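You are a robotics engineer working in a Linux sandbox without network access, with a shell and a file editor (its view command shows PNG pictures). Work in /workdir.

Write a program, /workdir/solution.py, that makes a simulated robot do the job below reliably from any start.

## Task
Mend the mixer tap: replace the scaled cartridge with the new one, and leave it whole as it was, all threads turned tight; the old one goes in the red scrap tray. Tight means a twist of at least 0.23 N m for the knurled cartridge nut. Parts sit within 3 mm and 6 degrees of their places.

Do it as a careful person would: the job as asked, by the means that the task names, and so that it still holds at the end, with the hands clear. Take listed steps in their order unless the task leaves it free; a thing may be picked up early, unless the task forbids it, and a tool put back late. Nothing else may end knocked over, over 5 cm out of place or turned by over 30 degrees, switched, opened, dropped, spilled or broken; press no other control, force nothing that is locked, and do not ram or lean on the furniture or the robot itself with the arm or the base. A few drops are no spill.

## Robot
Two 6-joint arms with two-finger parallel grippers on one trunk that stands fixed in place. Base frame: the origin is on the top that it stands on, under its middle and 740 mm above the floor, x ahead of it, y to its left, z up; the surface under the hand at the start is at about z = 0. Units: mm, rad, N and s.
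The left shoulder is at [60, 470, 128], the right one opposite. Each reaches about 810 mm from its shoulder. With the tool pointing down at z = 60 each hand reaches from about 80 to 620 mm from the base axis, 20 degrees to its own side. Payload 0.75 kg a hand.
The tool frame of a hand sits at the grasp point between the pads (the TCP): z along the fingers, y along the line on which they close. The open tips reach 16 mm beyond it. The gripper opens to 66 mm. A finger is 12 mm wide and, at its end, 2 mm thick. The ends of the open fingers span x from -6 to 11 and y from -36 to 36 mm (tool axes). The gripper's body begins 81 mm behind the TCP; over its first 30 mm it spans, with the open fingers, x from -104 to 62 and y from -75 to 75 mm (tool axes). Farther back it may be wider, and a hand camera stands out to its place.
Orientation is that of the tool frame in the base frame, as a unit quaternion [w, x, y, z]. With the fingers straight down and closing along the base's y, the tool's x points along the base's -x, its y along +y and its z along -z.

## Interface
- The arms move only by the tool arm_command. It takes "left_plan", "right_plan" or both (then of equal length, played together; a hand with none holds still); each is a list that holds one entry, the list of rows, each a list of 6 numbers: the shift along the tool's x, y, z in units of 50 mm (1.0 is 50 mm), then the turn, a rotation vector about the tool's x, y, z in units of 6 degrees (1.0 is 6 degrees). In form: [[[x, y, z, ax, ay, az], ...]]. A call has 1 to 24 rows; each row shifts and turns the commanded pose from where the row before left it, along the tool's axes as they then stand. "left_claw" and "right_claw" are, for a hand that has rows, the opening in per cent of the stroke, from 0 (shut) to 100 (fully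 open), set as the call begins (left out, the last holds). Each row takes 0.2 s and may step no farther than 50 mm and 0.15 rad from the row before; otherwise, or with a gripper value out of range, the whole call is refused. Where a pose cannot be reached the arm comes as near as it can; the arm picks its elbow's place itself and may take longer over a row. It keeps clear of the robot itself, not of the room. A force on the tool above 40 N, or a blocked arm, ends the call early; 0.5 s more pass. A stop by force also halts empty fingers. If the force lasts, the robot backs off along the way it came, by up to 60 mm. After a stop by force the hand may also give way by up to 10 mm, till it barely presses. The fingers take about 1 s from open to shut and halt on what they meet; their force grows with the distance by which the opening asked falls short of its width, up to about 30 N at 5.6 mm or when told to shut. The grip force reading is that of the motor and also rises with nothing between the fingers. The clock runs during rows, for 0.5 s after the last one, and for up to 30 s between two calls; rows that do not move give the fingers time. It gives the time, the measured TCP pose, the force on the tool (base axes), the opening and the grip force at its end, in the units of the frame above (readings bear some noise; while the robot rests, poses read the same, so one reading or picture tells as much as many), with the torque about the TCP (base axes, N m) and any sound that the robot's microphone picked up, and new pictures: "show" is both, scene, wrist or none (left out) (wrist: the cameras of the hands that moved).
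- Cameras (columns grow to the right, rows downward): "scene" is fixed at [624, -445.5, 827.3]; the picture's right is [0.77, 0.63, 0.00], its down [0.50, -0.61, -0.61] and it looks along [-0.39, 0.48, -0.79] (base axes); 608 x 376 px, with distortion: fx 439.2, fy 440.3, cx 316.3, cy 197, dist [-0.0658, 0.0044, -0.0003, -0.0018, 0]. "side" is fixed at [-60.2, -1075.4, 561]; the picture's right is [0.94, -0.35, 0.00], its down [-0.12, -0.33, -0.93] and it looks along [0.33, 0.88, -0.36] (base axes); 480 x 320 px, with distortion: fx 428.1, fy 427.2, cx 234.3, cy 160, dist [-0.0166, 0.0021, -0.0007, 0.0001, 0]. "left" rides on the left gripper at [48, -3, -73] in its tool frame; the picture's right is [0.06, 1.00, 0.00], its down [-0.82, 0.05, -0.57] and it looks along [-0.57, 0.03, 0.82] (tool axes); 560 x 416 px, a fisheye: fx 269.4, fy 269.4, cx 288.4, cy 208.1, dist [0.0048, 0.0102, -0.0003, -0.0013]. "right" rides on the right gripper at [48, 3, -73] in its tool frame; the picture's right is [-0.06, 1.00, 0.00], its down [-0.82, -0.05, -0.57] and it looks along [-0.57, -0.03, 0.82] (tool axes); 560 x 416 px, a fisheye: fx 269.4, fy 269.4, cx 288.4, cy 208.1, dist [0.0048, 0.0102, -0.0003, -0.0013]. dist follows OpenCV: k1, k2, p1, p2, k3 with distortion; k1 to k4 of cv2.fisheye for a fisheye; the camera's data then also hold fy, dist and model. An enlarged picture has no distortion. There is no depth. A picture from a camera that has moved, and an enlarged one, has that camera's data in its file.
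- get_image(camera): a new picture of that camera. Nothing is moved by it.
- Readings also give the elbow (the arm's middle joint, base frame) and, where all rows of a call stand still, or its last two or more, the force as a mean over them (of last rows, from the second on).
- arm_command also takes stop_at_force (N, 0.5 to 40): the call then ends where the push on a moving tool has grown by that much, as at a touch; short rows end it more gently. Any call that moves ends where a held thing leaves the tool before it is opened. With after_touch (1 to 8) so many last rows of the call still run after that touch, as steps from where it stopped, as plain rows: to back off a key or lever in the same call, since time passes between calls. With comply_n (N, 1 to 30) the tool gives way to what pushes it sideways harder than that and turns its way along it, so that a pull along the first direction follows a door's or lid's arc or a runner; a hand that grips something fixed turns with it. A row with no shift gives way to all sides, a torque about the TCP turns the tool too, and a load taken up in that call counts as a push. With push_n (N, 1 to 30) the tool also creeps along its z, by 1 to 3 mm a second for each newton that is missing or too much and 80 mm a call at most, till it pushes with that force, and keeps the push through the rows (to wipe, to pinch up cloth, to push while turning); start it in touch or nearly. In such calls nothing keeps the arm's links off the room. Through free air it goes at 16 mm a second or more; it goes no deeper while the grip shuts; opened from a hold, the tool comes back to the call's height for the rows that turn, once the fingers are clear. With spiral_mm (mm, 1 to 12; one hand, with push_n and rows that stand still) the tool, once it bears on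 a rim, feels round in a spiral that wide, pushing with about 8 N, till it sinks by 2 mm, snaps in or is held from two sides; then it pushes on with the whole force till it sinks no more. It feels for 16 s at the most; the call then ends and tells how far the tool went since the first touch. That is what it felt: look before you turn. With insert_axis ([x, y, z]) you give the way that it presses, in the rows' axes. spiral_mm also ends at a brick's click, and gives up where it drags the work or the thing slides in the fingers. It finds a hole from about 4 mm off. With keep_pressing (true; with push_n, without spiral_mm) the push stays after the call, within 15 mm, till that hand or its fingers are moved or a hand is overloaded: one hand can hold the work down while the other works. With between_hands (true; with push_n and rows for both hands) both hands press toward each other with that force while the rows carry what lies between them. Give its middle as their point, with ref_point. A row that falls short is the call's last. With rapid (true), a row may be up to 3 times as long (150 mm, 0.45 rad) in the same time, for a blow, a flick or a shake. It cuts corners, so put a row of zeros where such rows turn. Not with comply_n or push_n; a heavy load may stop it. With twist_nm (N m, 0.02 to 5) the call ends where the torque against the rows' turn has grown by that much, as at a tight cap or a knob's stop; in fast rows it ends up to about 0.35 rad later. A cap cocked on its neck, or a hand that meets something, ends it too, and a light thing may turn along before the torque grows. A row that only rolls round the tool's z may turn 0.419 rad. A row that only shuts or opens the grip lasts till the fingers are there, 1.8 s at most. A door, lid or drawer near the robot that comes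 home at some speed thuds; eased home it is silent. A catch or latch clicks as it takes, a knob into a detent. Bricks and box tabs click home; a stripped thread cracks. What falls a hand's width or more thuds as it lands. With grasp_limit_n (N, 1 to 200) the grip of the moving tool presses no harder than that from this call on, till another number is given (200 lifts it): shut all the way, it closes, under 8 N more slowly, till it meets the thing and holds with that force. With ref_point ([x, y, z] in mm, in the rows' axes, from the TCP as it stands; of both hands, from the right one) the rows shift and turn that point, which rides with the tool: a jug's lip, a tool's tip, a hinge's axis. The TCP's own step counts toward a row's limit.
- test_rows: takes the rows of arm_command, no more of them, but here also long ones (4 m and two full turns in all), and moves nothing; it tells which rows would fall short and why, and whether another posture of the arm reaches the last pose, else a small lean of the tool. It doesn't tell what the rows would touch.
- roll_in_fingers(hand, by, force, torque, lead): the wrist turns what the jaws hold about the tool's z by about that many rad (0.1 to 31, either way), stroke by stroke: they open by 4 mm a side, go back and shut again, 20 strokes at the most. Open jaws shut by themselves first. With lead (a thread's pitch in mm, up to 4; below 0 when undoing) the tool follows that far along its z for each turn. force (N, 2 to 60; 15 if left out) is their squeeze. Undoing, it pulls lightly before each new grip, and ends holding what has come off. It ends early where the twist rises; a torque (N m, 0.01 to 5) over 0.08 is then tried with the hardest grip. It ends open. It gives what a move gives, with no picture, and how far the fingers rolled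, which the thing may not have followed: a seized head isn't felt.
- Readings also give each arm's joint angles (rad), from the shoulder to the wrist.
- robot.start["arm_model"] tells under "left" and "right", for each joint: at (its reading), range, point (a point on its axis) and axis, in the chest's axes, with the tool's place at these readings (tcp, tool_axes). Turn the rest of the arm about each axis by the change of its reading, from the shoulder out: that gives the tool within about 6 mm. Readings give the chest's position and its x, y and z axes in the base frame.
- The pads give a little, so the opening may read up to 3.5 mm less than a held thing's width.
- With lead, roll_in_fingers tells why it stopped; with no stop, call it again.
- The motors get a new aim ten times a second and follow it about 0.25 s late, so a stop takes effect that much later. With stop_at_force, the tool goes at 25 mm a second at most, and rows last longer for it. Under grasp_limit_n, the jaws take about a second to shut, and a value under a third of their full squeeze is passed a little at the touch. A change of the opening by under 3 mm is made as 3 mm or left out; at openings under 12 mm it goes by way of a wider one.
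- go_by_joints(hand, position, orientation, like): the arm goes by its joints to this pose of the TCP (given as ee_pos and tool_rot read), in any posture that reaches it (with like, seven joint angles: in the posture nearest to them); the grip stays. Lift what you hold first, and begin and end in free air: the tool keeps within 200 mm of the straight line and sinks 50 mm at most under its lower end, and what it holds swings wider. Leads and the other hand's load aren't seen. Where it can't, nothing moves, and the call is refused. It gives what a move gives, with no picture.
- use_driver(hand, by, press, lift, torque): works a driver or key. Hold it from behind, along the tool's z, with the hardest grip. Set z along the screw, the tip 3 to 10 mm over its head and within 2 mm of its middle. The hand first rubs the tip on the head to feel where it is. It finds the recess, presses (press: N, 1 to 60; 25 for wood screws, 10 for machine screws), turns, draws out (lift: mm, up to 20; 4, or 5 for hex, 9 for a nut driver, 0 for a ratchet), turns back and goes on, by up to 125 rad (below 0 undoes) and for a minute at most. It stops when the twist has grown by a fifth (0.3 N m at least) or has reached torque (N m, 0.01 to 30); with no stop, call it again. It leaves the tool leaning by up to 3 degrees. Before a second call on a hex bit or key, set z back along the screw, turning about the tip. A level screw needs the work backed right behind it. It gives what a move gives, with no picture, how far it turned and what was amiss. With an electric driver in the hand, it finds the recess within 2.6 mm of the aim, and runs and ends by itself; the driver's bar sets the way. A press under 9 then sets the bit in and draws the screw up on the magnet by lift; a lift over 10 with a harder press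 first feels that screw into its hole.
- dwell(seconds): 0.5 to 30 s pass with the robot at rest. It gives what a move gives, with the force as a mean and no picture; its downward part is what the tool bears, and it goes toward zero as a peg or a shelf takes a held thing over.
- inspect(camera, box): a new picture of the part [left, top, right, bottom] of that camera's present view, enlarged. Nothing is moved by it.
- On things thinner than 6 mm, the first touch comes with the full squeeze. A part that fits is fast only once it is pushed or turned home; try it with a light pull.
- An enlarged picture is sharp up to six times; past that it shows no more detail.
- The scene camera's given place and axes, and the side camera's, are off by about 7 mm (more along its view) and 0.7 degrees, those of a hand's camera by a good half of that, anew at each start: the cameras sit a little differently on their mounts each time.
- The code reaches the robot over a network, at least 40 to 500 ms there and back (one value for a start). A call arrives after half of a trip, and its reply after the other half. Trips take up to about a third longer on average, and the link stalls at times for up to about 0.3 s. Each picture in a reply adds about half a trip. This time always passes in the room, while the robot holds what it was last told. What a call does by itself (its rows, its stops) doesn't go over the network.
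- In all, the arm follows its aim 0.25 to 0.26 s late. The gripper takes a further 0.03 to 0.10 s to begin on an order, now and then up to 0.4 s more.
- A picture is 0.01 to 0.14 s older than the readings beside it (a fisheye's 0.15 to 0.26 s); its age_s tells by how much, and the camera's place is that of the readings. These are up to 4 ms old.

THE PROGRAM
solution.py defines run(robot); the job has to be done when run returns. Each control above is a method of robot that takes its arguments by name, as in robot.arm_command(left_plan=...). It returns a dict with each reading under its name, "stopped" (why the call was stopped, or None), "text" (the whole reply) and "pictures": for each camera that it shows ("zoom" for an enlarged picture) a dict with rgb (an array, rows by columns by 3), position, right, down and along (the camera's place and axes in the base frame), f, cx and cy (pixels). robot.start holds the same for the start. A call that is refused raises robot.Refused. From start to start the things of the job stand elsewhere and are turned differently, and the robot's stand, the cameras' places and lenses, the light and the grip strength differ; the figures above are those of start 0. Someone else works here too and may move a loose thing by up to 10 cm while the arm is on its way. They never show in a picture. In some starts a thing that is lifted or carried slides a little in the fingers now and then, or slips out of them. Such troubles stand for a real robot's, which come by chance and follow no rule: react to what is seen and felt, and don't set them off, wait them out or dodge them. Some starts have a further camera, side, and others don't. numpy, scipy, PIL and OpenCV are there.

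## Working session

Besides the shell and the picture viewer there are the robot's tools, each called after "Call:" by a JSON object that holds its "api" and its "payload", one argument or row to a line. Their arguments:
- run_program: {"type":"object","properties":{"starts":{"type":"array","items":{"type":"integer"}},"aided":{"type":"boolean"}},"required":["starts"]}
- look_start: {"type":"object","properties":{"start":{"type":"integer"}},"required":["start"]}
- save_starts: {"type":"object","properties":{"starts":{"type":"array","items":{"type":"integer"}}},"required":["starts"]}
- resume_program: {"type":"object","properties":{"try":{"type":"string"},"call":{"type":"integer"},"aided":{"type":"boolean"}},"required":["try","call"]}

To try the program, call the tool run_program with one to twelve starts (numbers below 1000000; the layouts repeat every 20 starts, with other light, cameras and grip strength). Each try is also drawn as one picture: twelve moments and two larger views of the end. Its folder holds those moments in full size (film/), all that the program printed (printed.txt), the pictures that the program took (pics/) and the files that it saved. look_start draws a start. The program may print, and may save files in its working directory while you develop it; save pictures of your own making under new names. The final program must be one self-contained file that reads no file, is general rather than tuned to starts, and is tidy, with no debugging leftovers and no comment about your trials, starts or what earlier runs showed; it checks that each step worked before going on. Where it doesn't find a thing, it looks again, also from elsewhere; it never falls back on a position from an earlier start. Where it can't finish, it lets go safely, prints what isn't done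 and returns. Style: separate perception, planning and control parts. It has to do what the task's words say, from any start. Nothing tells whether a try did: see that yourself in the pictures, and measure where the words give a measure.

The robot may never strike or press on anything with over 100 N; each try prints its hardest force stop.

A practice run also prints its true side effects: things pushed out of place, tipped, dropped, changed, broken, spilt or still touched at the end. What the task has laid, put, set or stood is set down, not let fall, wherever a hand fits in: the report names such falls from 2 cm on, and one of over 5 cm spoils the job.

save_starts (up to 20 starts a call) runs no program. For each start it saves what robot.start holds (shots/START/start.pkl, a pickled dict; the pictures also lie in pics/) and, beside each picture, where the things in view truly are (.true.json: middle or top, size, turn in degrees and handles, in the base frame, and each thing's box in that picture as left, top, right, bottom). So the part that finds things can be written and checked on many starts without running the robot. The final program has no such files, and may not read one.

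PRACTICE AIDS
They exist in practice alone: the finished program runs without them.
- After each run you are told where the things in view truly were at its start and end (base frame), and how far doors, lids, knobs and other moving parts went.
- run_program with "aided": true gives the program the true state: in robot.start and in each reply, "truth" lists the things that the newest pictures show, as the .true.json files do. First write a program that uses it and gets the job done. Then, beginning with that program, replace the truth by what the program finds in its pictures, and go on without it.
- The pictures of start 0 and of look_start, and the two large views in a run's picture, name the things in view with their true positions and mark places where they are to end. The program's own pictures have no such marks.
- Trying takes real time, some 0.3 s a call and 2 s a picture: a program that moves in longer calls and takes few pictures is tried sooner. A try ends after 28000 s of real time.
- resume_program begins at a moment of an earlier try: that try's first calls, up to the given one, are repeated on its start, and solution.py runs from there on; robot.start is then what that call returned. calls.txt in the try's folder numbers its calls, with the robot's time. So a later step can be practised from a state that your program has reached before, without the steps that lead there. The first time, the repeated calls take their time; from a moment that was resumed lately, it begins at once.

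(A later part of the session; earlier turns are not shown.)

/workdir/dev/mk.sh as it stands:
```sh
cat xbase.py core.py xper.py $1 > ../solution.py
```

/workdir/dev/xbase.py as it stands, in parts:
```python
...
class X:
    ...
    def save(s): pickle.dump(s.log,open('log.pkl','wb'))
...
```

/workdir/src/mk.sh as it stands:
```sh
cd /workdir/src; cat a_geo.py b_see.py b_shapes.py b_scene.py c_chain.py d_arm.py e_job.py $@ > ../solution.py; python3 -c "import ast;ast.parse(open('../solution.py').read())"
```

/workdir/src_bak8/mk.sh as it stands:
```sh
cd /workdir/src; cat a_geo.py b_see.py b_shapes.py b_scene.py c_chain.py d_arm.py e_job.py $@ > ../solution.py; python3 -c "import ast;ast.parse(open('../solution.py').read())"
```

View /workdir/v/a.png

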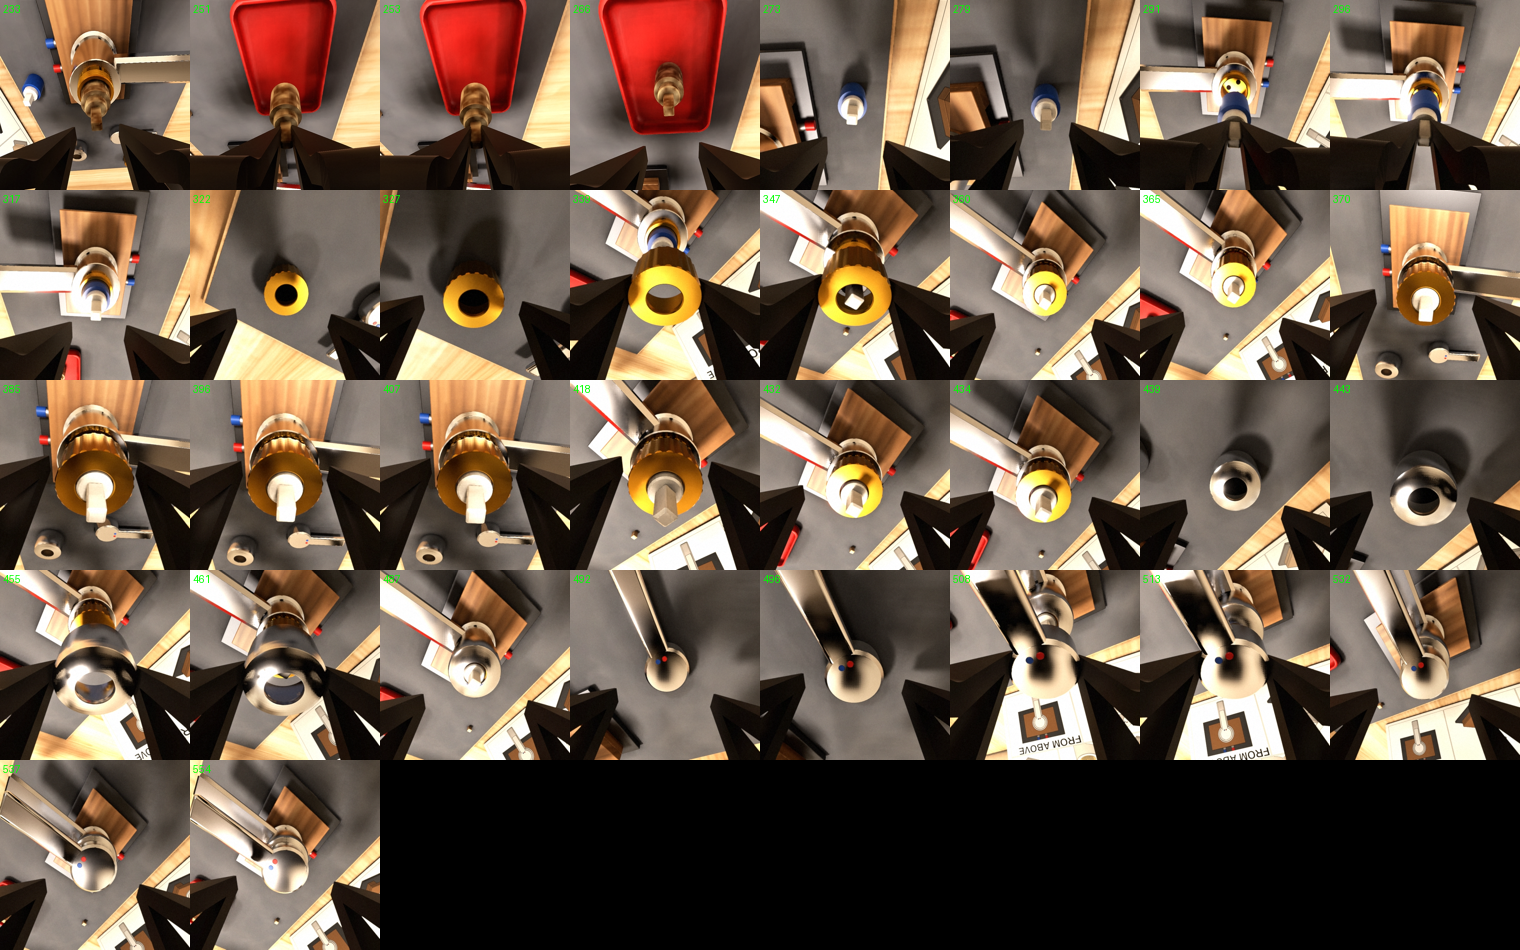

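View /workdir/runs/059_start167/film.png

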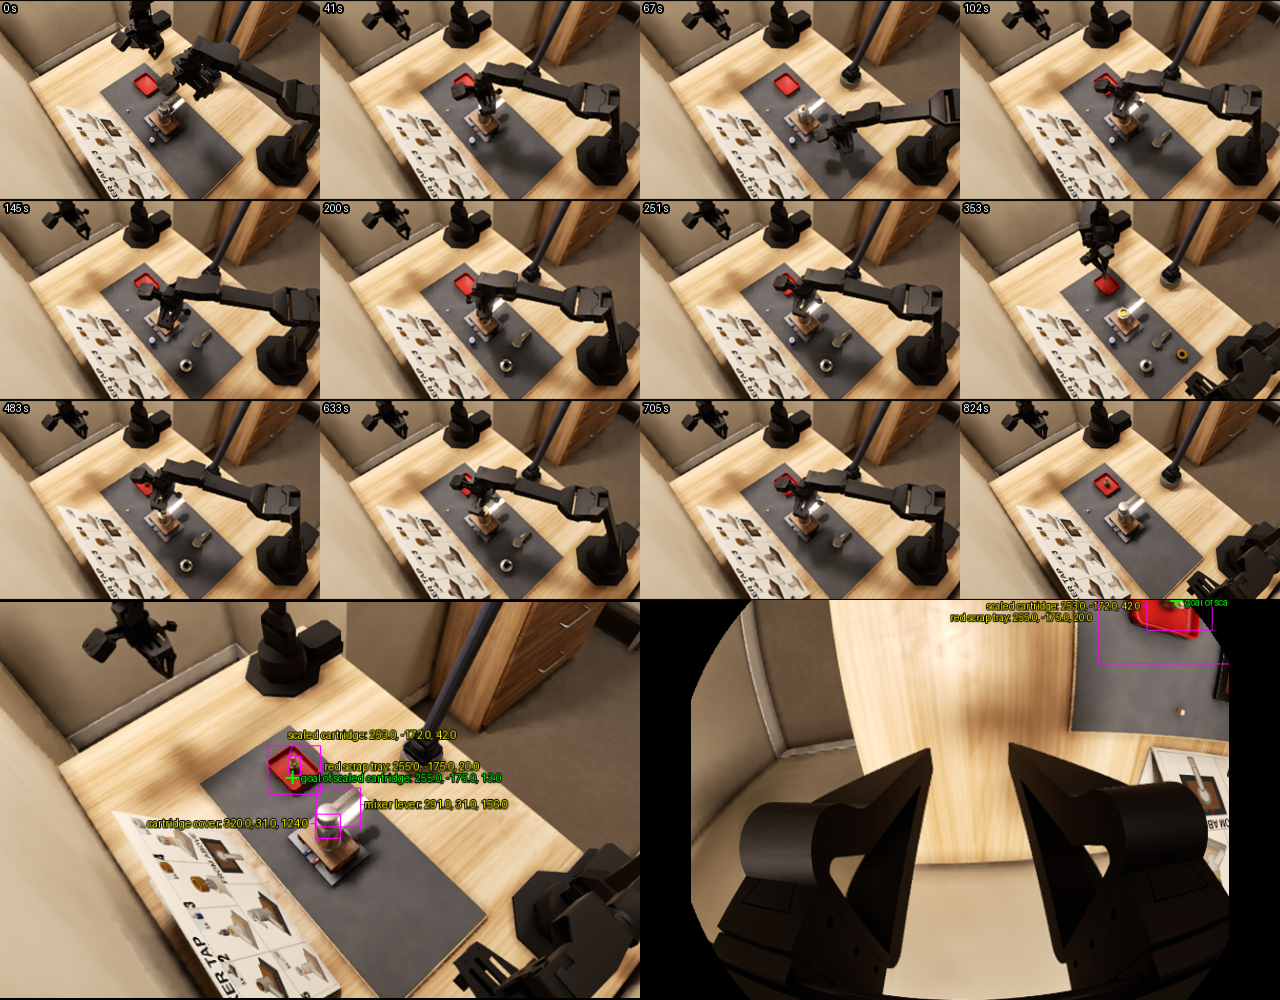

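Call:
{"api": "run_program", "payload": {
  "starts": [168,169,170,171,172,173,174,175,176,177,178,179]
}}

```text
start 168: the program ran to its end; ended at 958 s after 549 calls; force stops 0; side effects: none; picture: runs/060_start168/film.png
truly, at the start (base frame, mm): new cartridge middle [403.0, 228.0, 38.0], turned 4.0 degrees; cartridge cover middle [370.0, 30.0, 124.0], turned -90.0 degrees; mixer lever middle [341.0, 30.0, 156.0], turned -90.0 degrees; mixer scrap top [305.0, -175.0, 13.0], turned -90.0 degrees; basin mixer tap middle [342.0, 30.0, 63.0], turned -90.0 degrees; red scrap tray middle [305.0, -175.0, 20.0], turned -90.0 degrees; grey work board middle [360.0, 30.0, 11.0], turned -90.0 degrees; tap leaflet middle [646.0, 16.0, 133.0], turned -89.0 degrees
truly, at the end (base frame, mm): new cartridge middle [370.0, 31.0, 130.0], turned 180.0 degrees; cartridge cover middle [370.0, 31.0, 124.0], turned -90.0 degrees; mixer lever middle [341.0, 32.0, 156.0], turned -92.0 degrees; scaled cartridge middle [304.0, -174.0, 42.0], turned -120.0 degrees; mixer scrap top [305.0, -175.0, 13.0], turned -90.0 degrees; red scrap tray middle [305.0, -175.0, 20.0], turned -90.0 degrees; basin mixer tap middle [342.0, 31.0, 63.0], turned -90.0 degrees
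Trouble: the nut is not where it was
Trouble: the lever slipped out of the fingers
The tap is mended.

start 169: the program ran to its end; ended at 848 s after 507 calls; force stops 0; side effects: none; picture: runs/060_start169/film.png
truly, at the start (base frame, mm): new cartridge middle [350.0, 163.0, 38.0], turned -45.0 degrees; cartridge cover middle [370.0, 30.0, 124.0], turned -90.0 degrees; mixer lever middle [341.0, 30.0, 156.0], turned -90.0 degrees; mixer scrap top [305.0, -175.0, 13.0], turned -90.0 degrees; basin mixer tap middle [342.0, 30.0, 63.0], turned -90.0 degrees; red scrap tray middle [305.0, -175.0, 20.0], turned -90.0 degrees; grey work board middle [360.0, 30.0, 11.0], turned -90.0 degrees; tap leaflet middle [626.0, 43.0, 133.0], turned -94.0 degrees
truly, at the end (base frame, mm): new cartridge middle [370.0, 31.0, 130.0], turned -90.0 degrees; cartridge cover middle [369.0, 30.0, 124.0], turned -89.0 degrees; mixer lever middle [341.0, 31.0, 156.0], turned -91.0 degrees; scaled cartridge middle [304.0, -176.0, 42.0], turned -120.0 degrees; mixer scrap top [305.0, -175.0, 13.0], turned -90.0 degrees; red scrap tray middle [305.0, -175.0, 20.0], turned -90.0 degrees; basin mixer tap middle [341.0, 30.0, 63.0], turned -90.0 degrees
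The tap is mended.

start 170: the program ran to its end; ended at 791 s after 526 calls; force stops 0; side effects: none; picture: runs/060_start170/film.png
truly, at the start (base frame, mm): new cartridge middle [298.0, 102.0, 38.0], turned -80.0 degrees; cartridge cover middle [320.0, -20.0, 124.0], turned -90.0 degrees; mixer lever middle [291.0, -20.0, 156.0], turned -90.0 degrees; mixer scrap top [255.0, -225.0, 13.0], turned -90.0 degrees; basin mixer tap middle [292.0, -20.0, 63.0], turned -90.0 degrees; red scrap tray middle [255.0, -225.0, 20.0], turned -90.0 degrees; grey work board middle [310.0, -20.0, 11.0], turned -90.0 degrees; tap leaflet middle [583.0, -63.0, 133.0], turned -90.0 degrees
truly, at the end (base frame, mm): new cartridge middle [320.0, -21.0, 130.0], turned -91.0 degrees; cartridge cover middle [320.0, -20.0, 124.0], turned -92.0 degrees; knurled cartridge nut middle [320.0, -21.0, 121.0], turned -10.0 degrees; mixer lever middle [291.0, -19.0, 156.0], turned -93.0 degrees; scaled cartridge middle [255.0, -225.0, 42.0], turned -120.0 degrees; mixer scrap top [255.0, -225.0, 13.0], turned -90.0 degrees; red scrap tray middle [255.0, -225.0, 20.0], turned -90.0 degrees; tap leaflet middle [583.0, -63.0, 133.0], turned -90.0 degrees
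The tap is mended.

start 171: the program ran to its end; ended at 1532 s after 696 calls; force stops 1, the hardest at 40 N; side effects: none; picture: runs/060_start171/film.png
truly, at the start (base frame, mm): new cartridge middle [207.0, 204.0, 38.0], turned -143.0 degrees; cartridge cover middle [220.0, -20.0, 124.0], turned -90.0 degrees; mixer lever middle [191.0, -20.0, 156.0], turned -90.0 degrees; mixer scrap top [155.0, -225.0, 13.0], turned -90.0 degrees; basin mixer tap middle [192.0, -20.0, 63.0], turned -90.0 degrees; grey work board middle [210.0, -20.0, 11.0], turned -90.0 degrees; tap leaflet middle [487.0, -27.0, 133.0], turned -87.0 degrees; red scrap tray middle [155.0, -225.0, 20.0], turned -90.0 degrees
truly, at the end (base frame, mm): new cartridge middle [229.0, -26.0, 130.0], turned -93.0 degrees; cartridge cover middle [229.0, -26.0, 124.0], turned -95.0 degrees; mixer lever middle [200.0, -24.0, 156.0], turned -94.0 degrees; scaled cartridge middle [156.0, -226.0, 42.0], turned 30.0 degrees; mixer scrap top [155.0, -225.0, 13.0], turned -90.0 degrees; red scrap tray middle [155.0, -225.0, 20.0], turned -90.0 degrees; tap leaflet middle [502.0, -66.0, 133.0], turned -89.0 degrees
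Trouble: the lever does not come free
Trouble: the lever slipped out of the fingers
Trouble: the lever is not where it was
Trouble: the fingers were held up on their way round the lever
Trouble: the fingers were held up on their way round the lever
The tap is mended.

start 172: the program ran to its end; ended at 867 s after 522 calls; force stops 0; side effects: none; picture: runs/060_start172/film.png
truly, at the start (base frame, mm): new cartridge middle [375.0, 217.0, 38.0], turned 170.0 degrees; cartridge cover middle [320.0, 30.0, 124.0], turned -90.0 degrees; mixer lever middle [291.0, 30.0, 156.0], turned -90.0 degrees; mixer scrap top [255.0, -175.0, 13.0], turned -90.0 degrees; basin mixer tap middle [292.0, 30.0, 63.0], turned -90.0 degrees; red scrap tray middle [255.0, -175.0, 20.0], turned -90.0 degrees; grey work board middle [310.0, 30.0, 11.0], turned -90.0 degrees; tap leaflet middle [578.0, 24.0, 133.0], turned -89.0 degrees
truly, at the end (base frame, mm): new cartridge middle [321.0, 32.0, 130.0], turned 90.0 degrees; cartridge cover middle [320.0, 33.0, 124.0], turned -90.0 degrees; mixer lever middle [292.0, 31.0, 156.0], turned -88.0 degrees; scaled cartridge middle [251.0, -170.0, 42.0], turned -117.0 degrees; mixer scrap top [255.0, -174.0, 13.0], turned -90.0 degrees; red scrap tray middle [255.0, -174.0, 20.0], turned -90.0 degrees
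The tap is mended.

start 173: the program ran to its end; ended at 811 s after 517 calls; force stops 1, the hardest at 40 N; side effects: none; picture: runs/060_start173/film.png
truly, at the start (base frame, mm): new cartridge middle [410.0, 56.0, 38.0], turned 136.0 degrees; cartridge cover middle [320.0, 30.0, 124.0], turned -90.0 degrees; mixer lever middle [291.0, 30.0, 156.0], turned -90.0 degrees; mixer scrap top [255.0, -175.0, 13.0], turned -90.0 degrees; basin mixer tap middle [292.0, 30.0, 63.0], turned -90.0 degrees; red scrap tray middle [255.0, -175.0, 20.0], turned -90.0 degrees; grey work board middle [310.0, 30.0, 11.0], turned -90.0 degrees; tap leaflet middle [581.0, 38.0, 133.0], turned -90.0 degrees
truly, at the end (base frame, mm): new cartridge middle [322.0, 31.0, 130.0], turned -2.0 degrees; cartridge cover middle [321.0, 31.0, 124.0], turned -91.0 degrees; mixer lever middle [293.0, 31.0, 156.0], turned -91.0 degrees; scaled cartridge middle [256.0, -176.0, 42.0], turned -120.0 degrees; mixer scrap top [255.0, -174.0, 13.0], turned -90.0 degrees; red scrap tray middle [255.0, -174.0, 20.0], turned -90.0 degrees; basin mixer tap middle [293.0, 31.0, 63.0], turned -91.0 degrees
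The tap is mended.

start 174: the program ran to its end; ended at 796 s after 509 calls; force stops 0; side effects: none; picture: runs/060_start174/film.png
truly, at the start (base frame, mm): new cartridge middle [196.0, 178.0, 38.0], turned -100.0 degrees; cartridge cover middle [220.0, -20.0, 124.0], turned -90.0 degrees; mixer lever middle [191.0, -20.0, 156.0], turned -90.0 degrees; mixer scrap top [155.0, -225.0, 13.0], turned -90.0 degrees; basin mixer tap middle [192.0, -20.0, 63.0], turned -90.0 degrees; tap leaflet middle [481.0, 21.0, 133.0], turned -91.0 degrees; grey work board middle [210.0, -20.0, 11.0], turned -90.0 degrees; red scrap tray middle [155.0, -225.0, 20.0], turned -90.0 degrees
truly, at the end (base frame, mm): new cartridge middle [226.0, -24.0, 130.0], turned 176.0 degrees; cartridge cover middle [225.0, -25.0, 124.0], turned -94.0 degrees; mixer lever middle [196.0, -23.0, 156.0], turned -94.0 degrees; scaled cartridge middle [156.0, -226.0, 42.0], turned 30.0 degrees; mixer scrap top [155.0, -226.0, 13.0], turned -90.0 degrees; red scrap tray middle [155.0, -226.0, 20.0], turned -90.0 degrees
The tap is mended.

start 175: the program ran to its end; ended at 724 s after 501 calls; force stops 0; side effects: none; picture: runs/060_start175/film.png
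truly, at the start (base frame, mm): new cartridge middle [415.0, -1.0, 38.0], turned 121.0 degrees; cartridge cover middle [320.0, 30.0, 124.0], turned -90.0 degrees; mixer lever middle [291.0, 30.0, 156.0], turned -90.0 degrees; mixer scrap top [255.0, -175.0, 13.0], turned -90.0 degrees; basin mixer tap middle [292.0, 30.0, 63.0], turned -90.0 degrees; grey work board middle [310.0, 30.0, 11.0], turned -90.0 degrees; red scrap tray middle [255.0, -175.0, 20.0], turned -90.0 degrees; tap leaflet middle [585.0, 49.0, 133.0], turned -92.0 degrees
truly, at the end (base frame, mm): new cartridge middle [320.0, 31.0, 130.0], turned 179.0 degrees; cartridge cover middle [319.0, 31.0, 124.0], turned -104.0 degrees; mixer lever middle [291.0, 30.0, 156.0], turned -89.0 degrees; scaled cartridge middle [255.0, -173.0, 42.0], turned -121.0 degrees; mixer scrap top [255.0, -174.0, 13.0], turned -90.0 degrees; red scrap tray middle [255.0, -174.0, 20.0], turned -90.0 degrees
Trouble: the cover is not where it was
The tap is mended.

start 176: the program ran to its end; ended at 1107 s after 665 calls; force stops 0; side effects: none; picture: runs/060_start176/film.png
truly, at the start (base frame, mm): new cartridge middle [317.0, 202.0, 38.0], turned -78.0 degrees; cartridge cover middle [320.0, 30.0, 124.0], turned -90.0 degrees; mixer lever middle [291.0, 30.0, 156.0], turned -90.0 degrees; mixer scrap top [255.0, -175.0, 13.0], turned -90.0 degrees; basin mixer tap middle [292.0, 30.0, 63.0], turned -90.0 degrees; red scrap tray middle [255.0, -175.0, 20.0], turned -90.0 degrees; grey work board middle [310.0, 30.0, 11.0], turned -90.0 degrees; tap leaflet middle [591.0, 32.0, 133.0], turned -90.0 degrees
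truly, at the end (base frame, mm): new cartridge middle [320.0, 31.0, 130.0], turned 179.0 degrees; cartridge cover middle [320.0, 31.0, 124.0], turned -91.0 degrees; mixer lever middle [291.0, 31.0, 156.0], turned -91.0 degrees; scaled cartridge middle [255.0, -180.0, 42.0], turned -120.0 degrees; mixer scrap top [255.0, -180.0, 13.0], turned -90.0 degrees; red scrap tray middle [255.0, -180.0, 20.0], turned -90.0 degrees
Trouble: the lever slipped out of the fingers
Trouble: the lever is not where it was
Trouble: the left hand has no free way to its goal
Trouble: the lever does not sit in its place
The tap is mended.

start 177: the program ran to its end; ended at 806 s after 520 calls; force stops 0; side effects: none; picture: runs/060_start177/film.png
truly, at the start (base frame, mm): new cartridge middle [338.0, 257.0, 38.0], turned 165.0 degrees; cartridge cover middle [320.0, 80.0, 124.0], turned -90.0 degrees; mixer lever middle [291.0, 80.0, 156.0], turned -90.0 degrees; mixer scrap top [255.0, -125.0, 13.0], turned -90.0 degrees; basin mixer tap middle [292.0, 80.0, 63.0], turned -90.0 degrees; red scrap tray middle [255.0, -125.0, 20.0], turned -90.0 degrees; grey work board middle [310.0, 80.0, 11.0], turned -90.0 degrees; tap leaflet middle [598.0, 111.0, 133.0], turned -91.0 degrees
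truly, at the end (base frame, mm): new cartridge middle [320.0, 81.0, 130.0], turned 89.0 degrees; cartridge cover middle [321.0, 82.0, 124.0], turned -90.0 degrees; mixer lever middle [291.0, 81.0, 156.0], turned -90.0 degrees; scaled cartridge middle [255.0, -123.0, 42.0], turned -150.0 degrees; mixer scrap top [255.0, -125.0, 13.0], turned -90.0 degrees; basin mixer tap middle [292.0, 81.0, 63.0], turned -90.0 degrees; red scrap tray middle [255.0, -125.0, 20.0], turned -90.0 degrees; tap leaflet middle [598.0, 111.0, 133.0], turned -91.0 degrees; grey work board middle [310.0, 80.0, 11.0], turned -90.0 degrees
Trouble: the nut is not where it was
The tap is mended.

start 178: the program ran to its end; ended at 670 s after 218 calls; force stops 0; side effects: none; picture: runs/060_start178/film.png
truly, at the start (base frame, mm): new cartridge middle [171.0, 96.0, 38.0], turned 135.0 degrees; cartridge cover middle [220.0, -20.0, 124.0], turned -90.0 degrees; mixer lever middle [191.0, -20.0, 156.0], turned -90.0 degrees; mixer scrap top [155.0, -225.0, 13.0], turned -90.0 degrees; tap leaflet middle [483.0, -51.0, 133.0], turned -90.0 degrees; basin mixer tap middle [192.0, -20.0, 63.0], turned -90.0 degrees; red scrap tray middle [155.0, -225.0, 20.0], turned -90.0 degrees; grey work board middle [210.0, -20.0, 11.0], turned -90.0 degrees
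truly, at the end (base frame, mm): new cartridge middle [171.0, 96.0, 38.0], turned 135.0 degrees; cartridge cover middle [220.0, -20.0, 124.0], turned -90.0 degrees; mixer lever middle [191.0, -20.0, 156.0], turned -90.0 degrees; mixer scrap top [155.0, -225.0, 13.0], turned -90.0 degrees; red scrap tray middle [155.0, -225.0, 20.0], turned -90.0 degrees; tap leaflet middle [483.0, -51.0, 133.0], turned -90.0 degrees
Trouble: the lever is not where it was
Trouble: the cover is not where it was
Trouble: the nut is not where its thread would have it
Trouble: the old cartridge is not where it was
Trouble: the old cartridge is not where it was
Trouble: the old cartridge is not where it was
Trouble: the old cartridge is not where it was
Trouble: the old cartridge is not where it was
Trouble: the right hand has no free way to its goal
Giving up: too many tries. Not done: scrapping the old cartridge, fitting the new cartridge, putting the nut on, tightening the nut, putting the cover on, putting the lever on, pressing the lever home

start 179: the program ran to its end; ended at 846 s after 520 calls; force stops 0; side effects: none; picture: runs/060_start179/film.png
truly, at the start (base frame, mm): new cartridge middle [372.0, 190.0, 38.0], turned 88.0 degrees; cartridge cover middle [370.0, -20.0, 124.0], turned -90.0 degrees; mixer lever middle [341.0, -20.0, 156.0], turned -90.0 degrees; mixer scrap top [305.0, -225.0, 13.0], turned -90.0 degrees; basin mixer tap middle [342.0, -20.0, 63.0], turned -90.0 degrees; red scrap tray middle [305.0, -225.0, 20.0], turned -90.0 degrees; grey work board middle [360.0, -20.0, 11.0], turned -90.0 degrees; tap leaflet middle [633.0, -36.0, 133.0], turned -91.0 degrees
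truly, at the end (base frame, mm): new cartridge middle [369.0, -21.0, 130.0], turned 0.0 degrees; cartridge cover middle [369.0, -21.0, 124.0], turned -89.0 degrees; knurled cartridge nut middle [369.0, -21.0, 121.0], turned 69.0 degrees; mixer lever middle [340.0, -21.0, 156.0], turned -89.0 degrees; scaled cartridge middle [305.0, -227.0, 42.0], turned -121.0 degrees; mixer scrap top [305.0, -225.0, 13.0], turned -90.0 degrees; red scrap tray middle [305.0, -225.0, 20.0], turned -90.0 degrees
The tap is mended.
```

View /workdir/runs/060_start178/film.png

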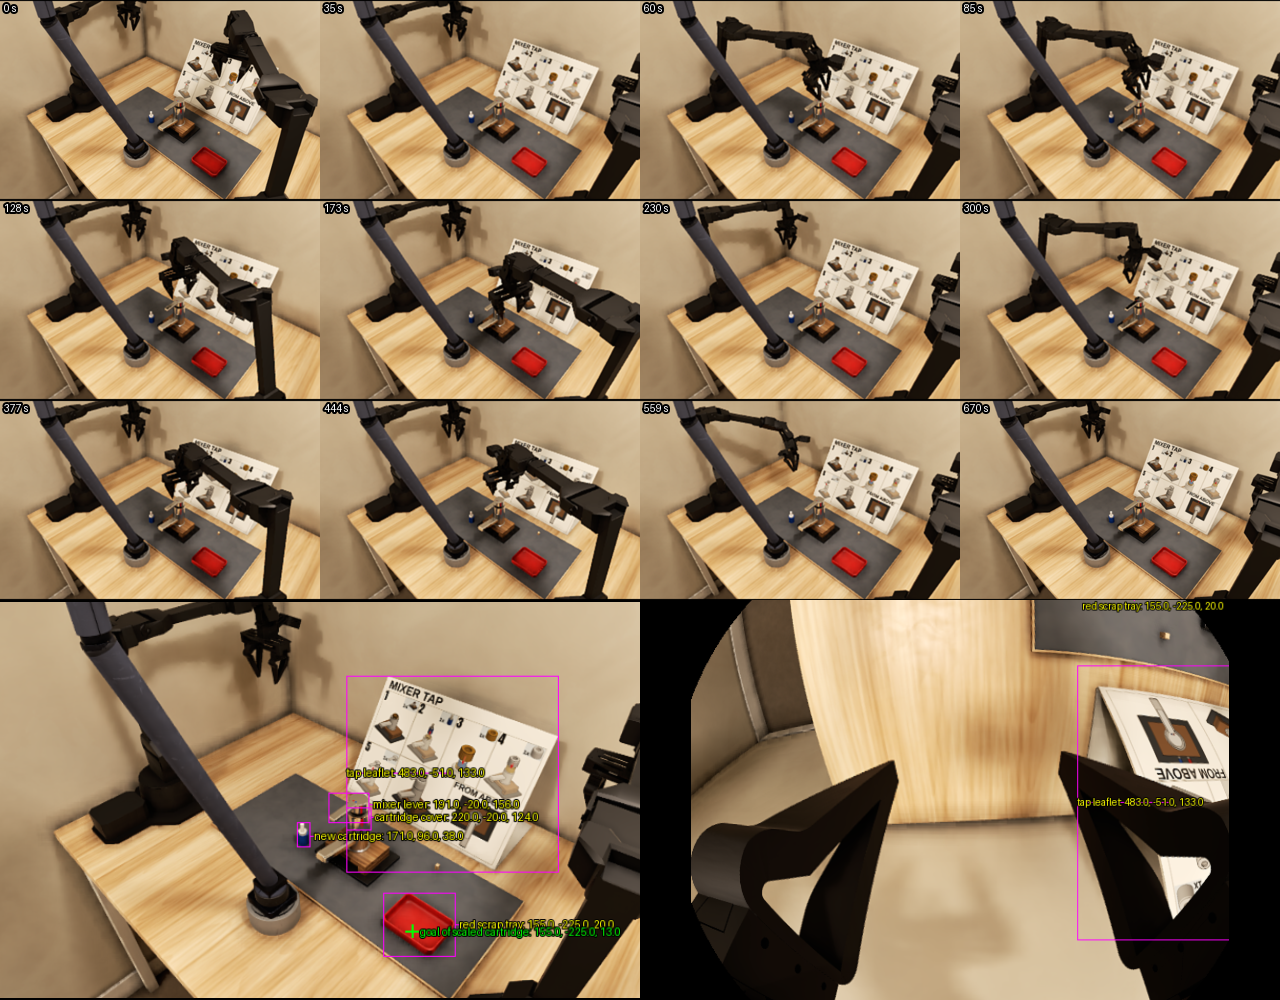

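```bash
cd /workdir; ls runs/060_start178/pics | grep png | head -30 | tr '\n' ' '; python3 - <<'E'
from PIL import Image, ImageDraw
import glob
f=sorted(glob.glob('/workdir/runs/060_start178/pics/*.png'))[:12]
n=len(f); c=4; w=390; h=290
W=Image.new('RGB',(c*w,-(-n//c)*h))
for i,p in enumerate(f):
    a=Image.open(p).convert('RGB'); a.thumbnail((w,h)); ImageDraw.Draw(a).text((3,3),p.split('/')[-1],fill=(0,255,0)); W.paste(a,(i%c*w,i//c*h))
W.save('/workdir/v/a.png')
E
```

```text
000_left.png 000_right.png 000_scene.png 000_side.png 003_left.png 005_right.png 010_right.png 014_right.png 015_zoom.png 017_right.png 018_zoom.png 026_left.png 027_zoom.png 032_left.png 033_zoom.png 036_left.png 037_zoom.png 038_zoom.png 040_zoom.png 042_zoom.png 051_right.png 052_zoom.png 053_zoom.png 055_zoom.png 057_zoom.png 062_right.png 063_zoom.png 064_zoom.png 066_zoom.png 067_zoom.png 
```

View /workdir/v/a.png

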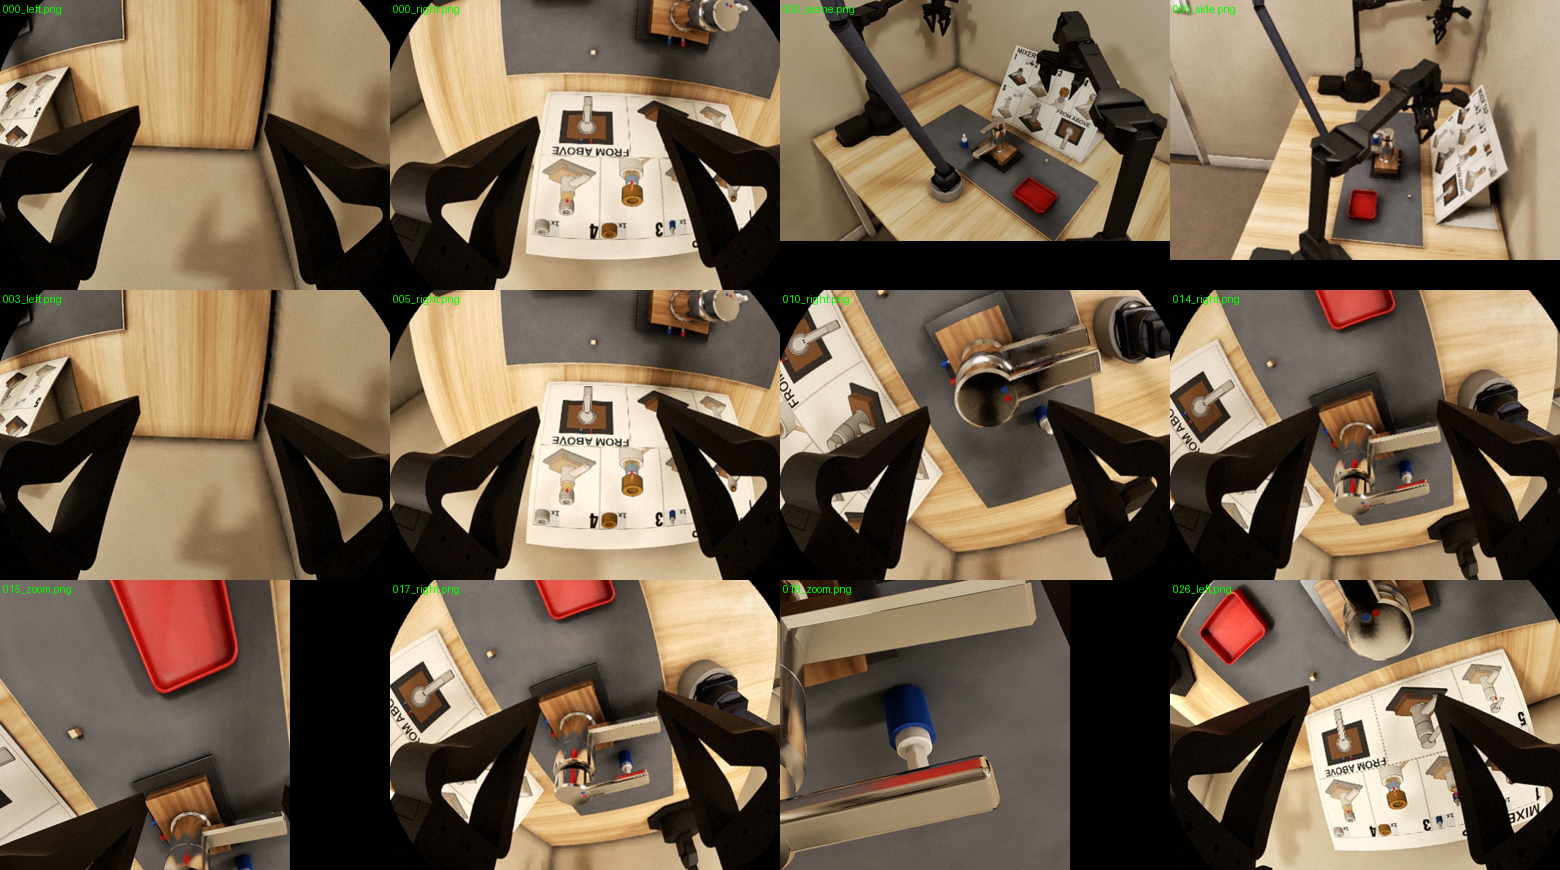

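Call:
{"api": "save_starts", "payload": {
  "starts": [178]
}}

```text
shots/178: start.pkl, pics/000_scene.true.json, pics/000_right.true.json, pics/000_left.true.json, pics/000_side.true.json
```

```bash
cd /workdir/src; cat t13.py; sed -n 1,58p c_chain.py; sed -n 40,80p t_lib.py
```

```text
# offline regression test of the start-up perception on the saved starts: t13.py [noside] [quick]
from t_lib import *
from multiprocessing import Pool
exec(''.join(open(f).read() for f in('c_chain.py','d_arm.py','e_job.py')))
class Robot: pass
def one(s):
    if isinstance(s,str):
        S=dict(Run(s).LOG[0][2]); S['pictures']={c:dict(p,rgb=cv2.imdecode(p['rgb'],1)) for c,p in S['pictures'].items()}; tap=np.array({'35_83':[270,30,0],'35_79':[370,-20,0]}[s])
    else: S,T=start(s); tap=np.array(T['grey work board']['centre'])+[10,0,-11]
    if 'noside' in sys.argv: S['pictures'].pop('side',0)
    r=Robot(); r.start=S; j=Job(r); F=[]; la=j.locate_hands
    def err(H): return max(np.linalg.norm(gap(h.pose,frame(position=-tap)@rpose(S,h.side))[:3]) for h in H)
    def spy(*a): f=la(*a); F.append((round(f[0]),round(err(f[1])))); return f
    j.locate_hands=spy; t=time.process_time()
    try: j.survey()
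    except Exception as e: return s,None,F
    H=j.hands; b=inverse(H[0].base)
    return s,[np.hypot(*(b[:2,3]-tap[:2])),abs(57*yaw_of(b)),err(H),(j.hand_near(np.zeros(3)).side=='left')!=(tap[1]>0),time.process_time()-t],F
res=Pool(2).map(one,['35_83','35_79',37]+list(range(1000,1006)) if 'quick' in sys.argv else ['35_83','35_79']+list(range(40))+list(range(1000,1060)))
print('failed',[(s,F) for s,a,F in res if a is None]); ok=[r for r in res if r[1]]; A=np.array([a for _,a,_ in ok])
for k,n in enumerate('base yaw hand wronghand cpu'.split()): print(n,np.percentile(A[:,k],[50,90,100]),[ok[i][0] for i in np.argsort(-A[:,k])[:3]])
print('lowest best',sorted((max(F),s) for s,_,F in res if F and not isinstance(s,str))[:6]); print('best wrong',sorted([(f,str(s)) for s,_,F in res for f in F if f[1]>25])[-8:])


# ----------------------------------------------------------------------------------------------------------------------
# Planning
# ----------------------------------------------------------------------------------------------------------------------

class Chain:
    """The kinematics of one arm. offsets and rest stand for what the arm's readings are known to be off by.

    spin is 1 if the last joint's angle grows counterclockwise, as seen from behind the tool, and -1 otherwise.
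    """

    MARGIN = np.array([0.1, 0.1, 0.35, 0.1, 0.1, 0.1])

    def __init__(self, start, side, base):
        model = start["arm_model"][side]
        self.moving = [i for i, axis in enumerate(model["axis"]) if np.linalg.norm(axis) > 0.5]
        chest = base @ frame(np.transpose(start["chest axes"]), start["chest position"])
        self.zero = np.array(model["at"])[self.moving]
        self.low, self.high = np.array(model["range"])[self.moving].T + [self.MARGIN, -self.MARGIN]
        self.low[1] = -0.2  # an upper arm that leans farther back could meet the room
        self.points = carry(chest, model["point"])[self.moving]
        self.axes = unit(model["axis"])[self.moving] @ chest[:3, :3].T
        self.tool = chest @ frame(Rotation.from_matrix(np.transpose(model["tool_axes"])).as_matrix(), model["tcp"])
        self.spin = -np.sign(self.axes[5] @ self.tool[:3, 2])
        self.offsets, self.rest = np.zeros(6), np.zeros(6)

    def forward(self, joints):
        """The tool's pose and its Jacobian."""
        rotation, shift, axes, points = np.eye(3), np.zeros(3), [], []
        for axis, point, angle in zip(self.axes, self.points, joints + self.offsets - self.zero):
            axes.append(rotation @ axis)
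            points.append(rotation @ point + shift)
            rotation = rotation @ turn(axis * angle)
            shift = points[-1] - rotation @ point
        pose = nudged(frame(rotation, shift) @ self.tool, self.rest)
        return pose, np.vstack([np.cross(axes, pose[:3, 3] - points).T, np.transpose(axes)])

    def solve(self, goal, joints=None):
        """The joint angles that come closest to the goal, and by how much they miss it."""
        scale, joints = np.repeat([1.0, 200.0], 3), (self.zero if joints is None else joints).copy()
        pose = self.forward(joints)[0]
        bearings = [np.arctan2(*(end[:2, 3] - self.points[0, :2])[::-1]) for end in (goal, pose)]
        swing = wrapped(bearings[0] - bearings[1])
        joints[0] += swing * np.sign(self.axes[0, 2])
        joints[5] = wrapped(joints[5] + self.spin * (yaw_of(goal @ inverse(pose)) - swing))
        for _ in range(20):
            pose, jacobian = self.forward(joints)
            miss, jacobian = gap(goal, pose) * scale, jacobian * scale[:, None]
            for _ in range(2):
                step = np.linalg.solve(jacobian.T @ jacobian + 25 * np.eye(6), jacobian.T @ miss)
                jacobian = jacobian * np.where(step < 0, joints > self.low, joints < self.high)
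            joints, last = np.clip(joints + step / max(1, np.abs(step).max() / 0.4), self.low, self.high), joints
            if np.abs(joints - last).max() < 2e-4:
                break
        return joints, np.linalg.norm(miss)

    def strain(self, poses):
        for o in finger_outlines(cam.parent.opening): v.cover(carry(inverse(cam.pose),loop(o,3)[None,:,0]),0.012)
        return v
    def show(s,i,w=600,raw=False):
        sc,cam=s.state(i); p=s.pic(i)[1]
        return overlay(p,cam,[] if raw else sc.things,sc.things,w/p['rgb'].shape[1],view=s.view(i,cam))
    def truth(s,i):
        return {t['name']:t for t in s.LOG[i][2].get('truth',[])}
def job_at(R,i):
    """a Job with the scene and the hands as they were before call i"""
    class Rb: Refused=RuntimeError
    rb=Rb(); st=dict(R.LOG[0][2]); st['pictures']={c:dict(p,rgb=cv2.imdecode(p['rgb'],1)) for c,p in st['pictures'].items()}; rb.start=st
    S=R.LOG[i][3]; r=next(l[2] for l in R.LOG[i-1::-1] if 'left_ee_pos' in l[2]); J=Job(rb); sc=J.scene
    o=next(l for l in open(R.dir+'/trace.txt') if 'locate' in l); base=None
    ee=np.array(st['left_ee_pos'])+st['right_ee_pos']; S0=next(l[3] for l in R.LOG if l[3] and 'left hand' in l[3]); d=(ee-S0['left hand'][0][:3,3]-S0['right hand'][0][:3,3])/2
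    base=inverse(upright([220+50*round((d[0]-220)/50),-20+50*round((d[1]+20)/50),0]))
    N={t.name:t for t in vars(sc).values() if isinstance(t,Thing)}
    for h in('left','right'):
        H=N[h+' hand']=Hand(rb,h,base,st); H.read(r); H.pose=S[h+' hand'][0]; H.learn(False); H.camera.pose=S[h+' hand'][1]; J.hands.append(H)
    sc.things=[N[n] for n in S if not n.endswith('hand')]
    for t in sc.things: t.pose,t.parent=S[t.name][0],N.get(S[t.name][1])
    return J
```

```bash
cd /workdir/src; sh mk.sh dbg.py; echo built
```

```text
built
```

Call:
{"api": "run_program", "payload": {
  "starts": [178,171,176],
  "aided": true
}}

```text
start 178: the program ran to its end; ended at 821 s after 532 calls; force stops 0; side effects: none; picture: runs/062_start178/film.png
truly, at the start (base frame, mm): new cartridge middle [171.0, 96.0, 38.0], turned 135.0 degrees; cartridge cover middle [220.0, -20.0, 124.0], turned -90.0 degrees; mixer lever middle [191.0, -20.0, 156.0], turned -90.0 degrees; mixer scrap top [155.0, -225.0, 13.0], turned -90.0 degrees; tap leaflet middle [483.0, -51.0, 133.0], turned -90.0 degrees; basin mixer tap middle [192.0, -20.0, 63.0], turned -90.0 degrees; red scrap tray middle [155.0, -225.0, 20.0], turned -90.0 degrees; grey work board middle [210.0, -20.0, 11.0], turned -90.0 degrees
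truly, at the end (base frame, mm): new cartridge middle [221.0, -22.0, 130.0], turned 89.0 degrees; cartridge cover middle [220.0, -22.0, 124.0], turned -91.0 degrees; knurled cartridge nut middle [221.0, -22.0, 121.0], turned 50.0 degrees; mixer lever middle [192.0, -21.0, 156.0], turned -92.0 degrees; scaled cartridge middle [155.0, -225.0, 42.0], turned 120.0 degrees; mixer scrap top [155.0, -226.0, 13.0], turned -90.0 degrees; red scrap tray middle [155.0, -226.0, 20.0], turned -90.0 degrees; tap leaflet middle [483.0, -51.0, 133.0], turned -90.0 degrees
21 Trouble: the lever is not where it was
30 Trouble: the lever is not where it was
255 Trouble: the new cartridge has moved
529 The tap is mended.
calls 533 pics 100 clock 821.2 real 1388 cpu 66

start 171: the program ran to its end; ended at 1002 s after 517 calls; force stops 1, the hardest at 40 N; side effects: none; picture: runs/062_start171/film.png
truly, at the start (base frame, mm): new cartridge middle [207.0, 204.0, 38.0], turned -143.0 degrees; cartridge cover middle [220.0, -20.0, 124.0], turned -90.0 degrees; mixer lever middle [191.0, -20.0, 156.0], turned -90.0 degrees; mixer scrap top [155.0, -225.0, 13.0], turned -90.0 degrees; basin mixer tap middle [192.0, -20.0, 63.0], turned -90.0 degrees; grey work board middle [210.0, -20.0, 11.0], turned -90.0 degrees; tap leaflet middle [487.0, -27.0, 133.0], turned -87.0 degrees; red scrap tray middle [155.0, -225.0, 20.0], turned -90.0 degrees
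truly, at the end (base frame, mm): new cartridge middle [226.0, -23.0, 130.0], turned -93.0 degrees; cartridge cover middle [226.0, -24.0, 124.0], turned -92.0 degrees; mixer lever middle [197.0, -22.0, 156.0], turned -92.0 degrees; scaled cartridge middle [157.0, -226.0, 42.0], turned 30.0 degrees; mixer scrap top [155.0, -225.0, 13.0], turned -90.0 degrees; red scrap tray middle [155.0, -225.0, 20.0], turned -90.0 degrees; tap leaflet middle [487.0, -27.0, 133.0], turned -87.0 degrees
514 The tap is mended.
calls 518 pics 87 clock 1001.8 real 1623 cpu 50

start 176: the program ran to its end; ended at 748 s after 509 calls; force stops 0; side effects: none; picture: runs/062_start176/film.png
truly, at the start (base frame, mm): new cartridge middle [317.0, 202.0, 38.0], turned -78.0 degrees; cartridge cover middle [320.0, 30.0, 124.0], turned -90.0 degrees; mixer lever middle [291.0, 30.0, 156.0], turned -90.0 degrees; mixer scrap top [255.0, -175.0, 13.0], turned -90.0 degrees; basin mixer tap middle [292.0, 30.0, 63.0], turned -90.0 degrees; red scrap tray middle [255.0, -175.0, 20.0], turned -90.0 degrees; grey work board middle [310.0, 30.0, 11.0], turned -90.0 degrees; tap leaflet middle [591.0, 32.0, 133.0], turned -90.0 degrees
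truly, at the end (base frame, mm): new cartridge middle [320.0, 31.0, 130.0], turned 180.0 degrees; cartridge cover middle [320.0, 31.0, 124.0], turned -62.0 degrees; mixer lever middle [291.0, 31.0, 156.0], turned -91.0 degrees; scaled cartridge middle [254.0, -174.0, 42.0], turned -120.0 degrees; mixer scrap top [255.0, -174.0, 13.0], turned -90.0 degrees; red scrap tray middle [255.0, -174.0, 20.0], turned -90.0 degrees
391 Trouble: the cover is not where it was
506 The tap is mended.
calls 510 pics 91 clock 747.5 real 1284 cpu 55
```

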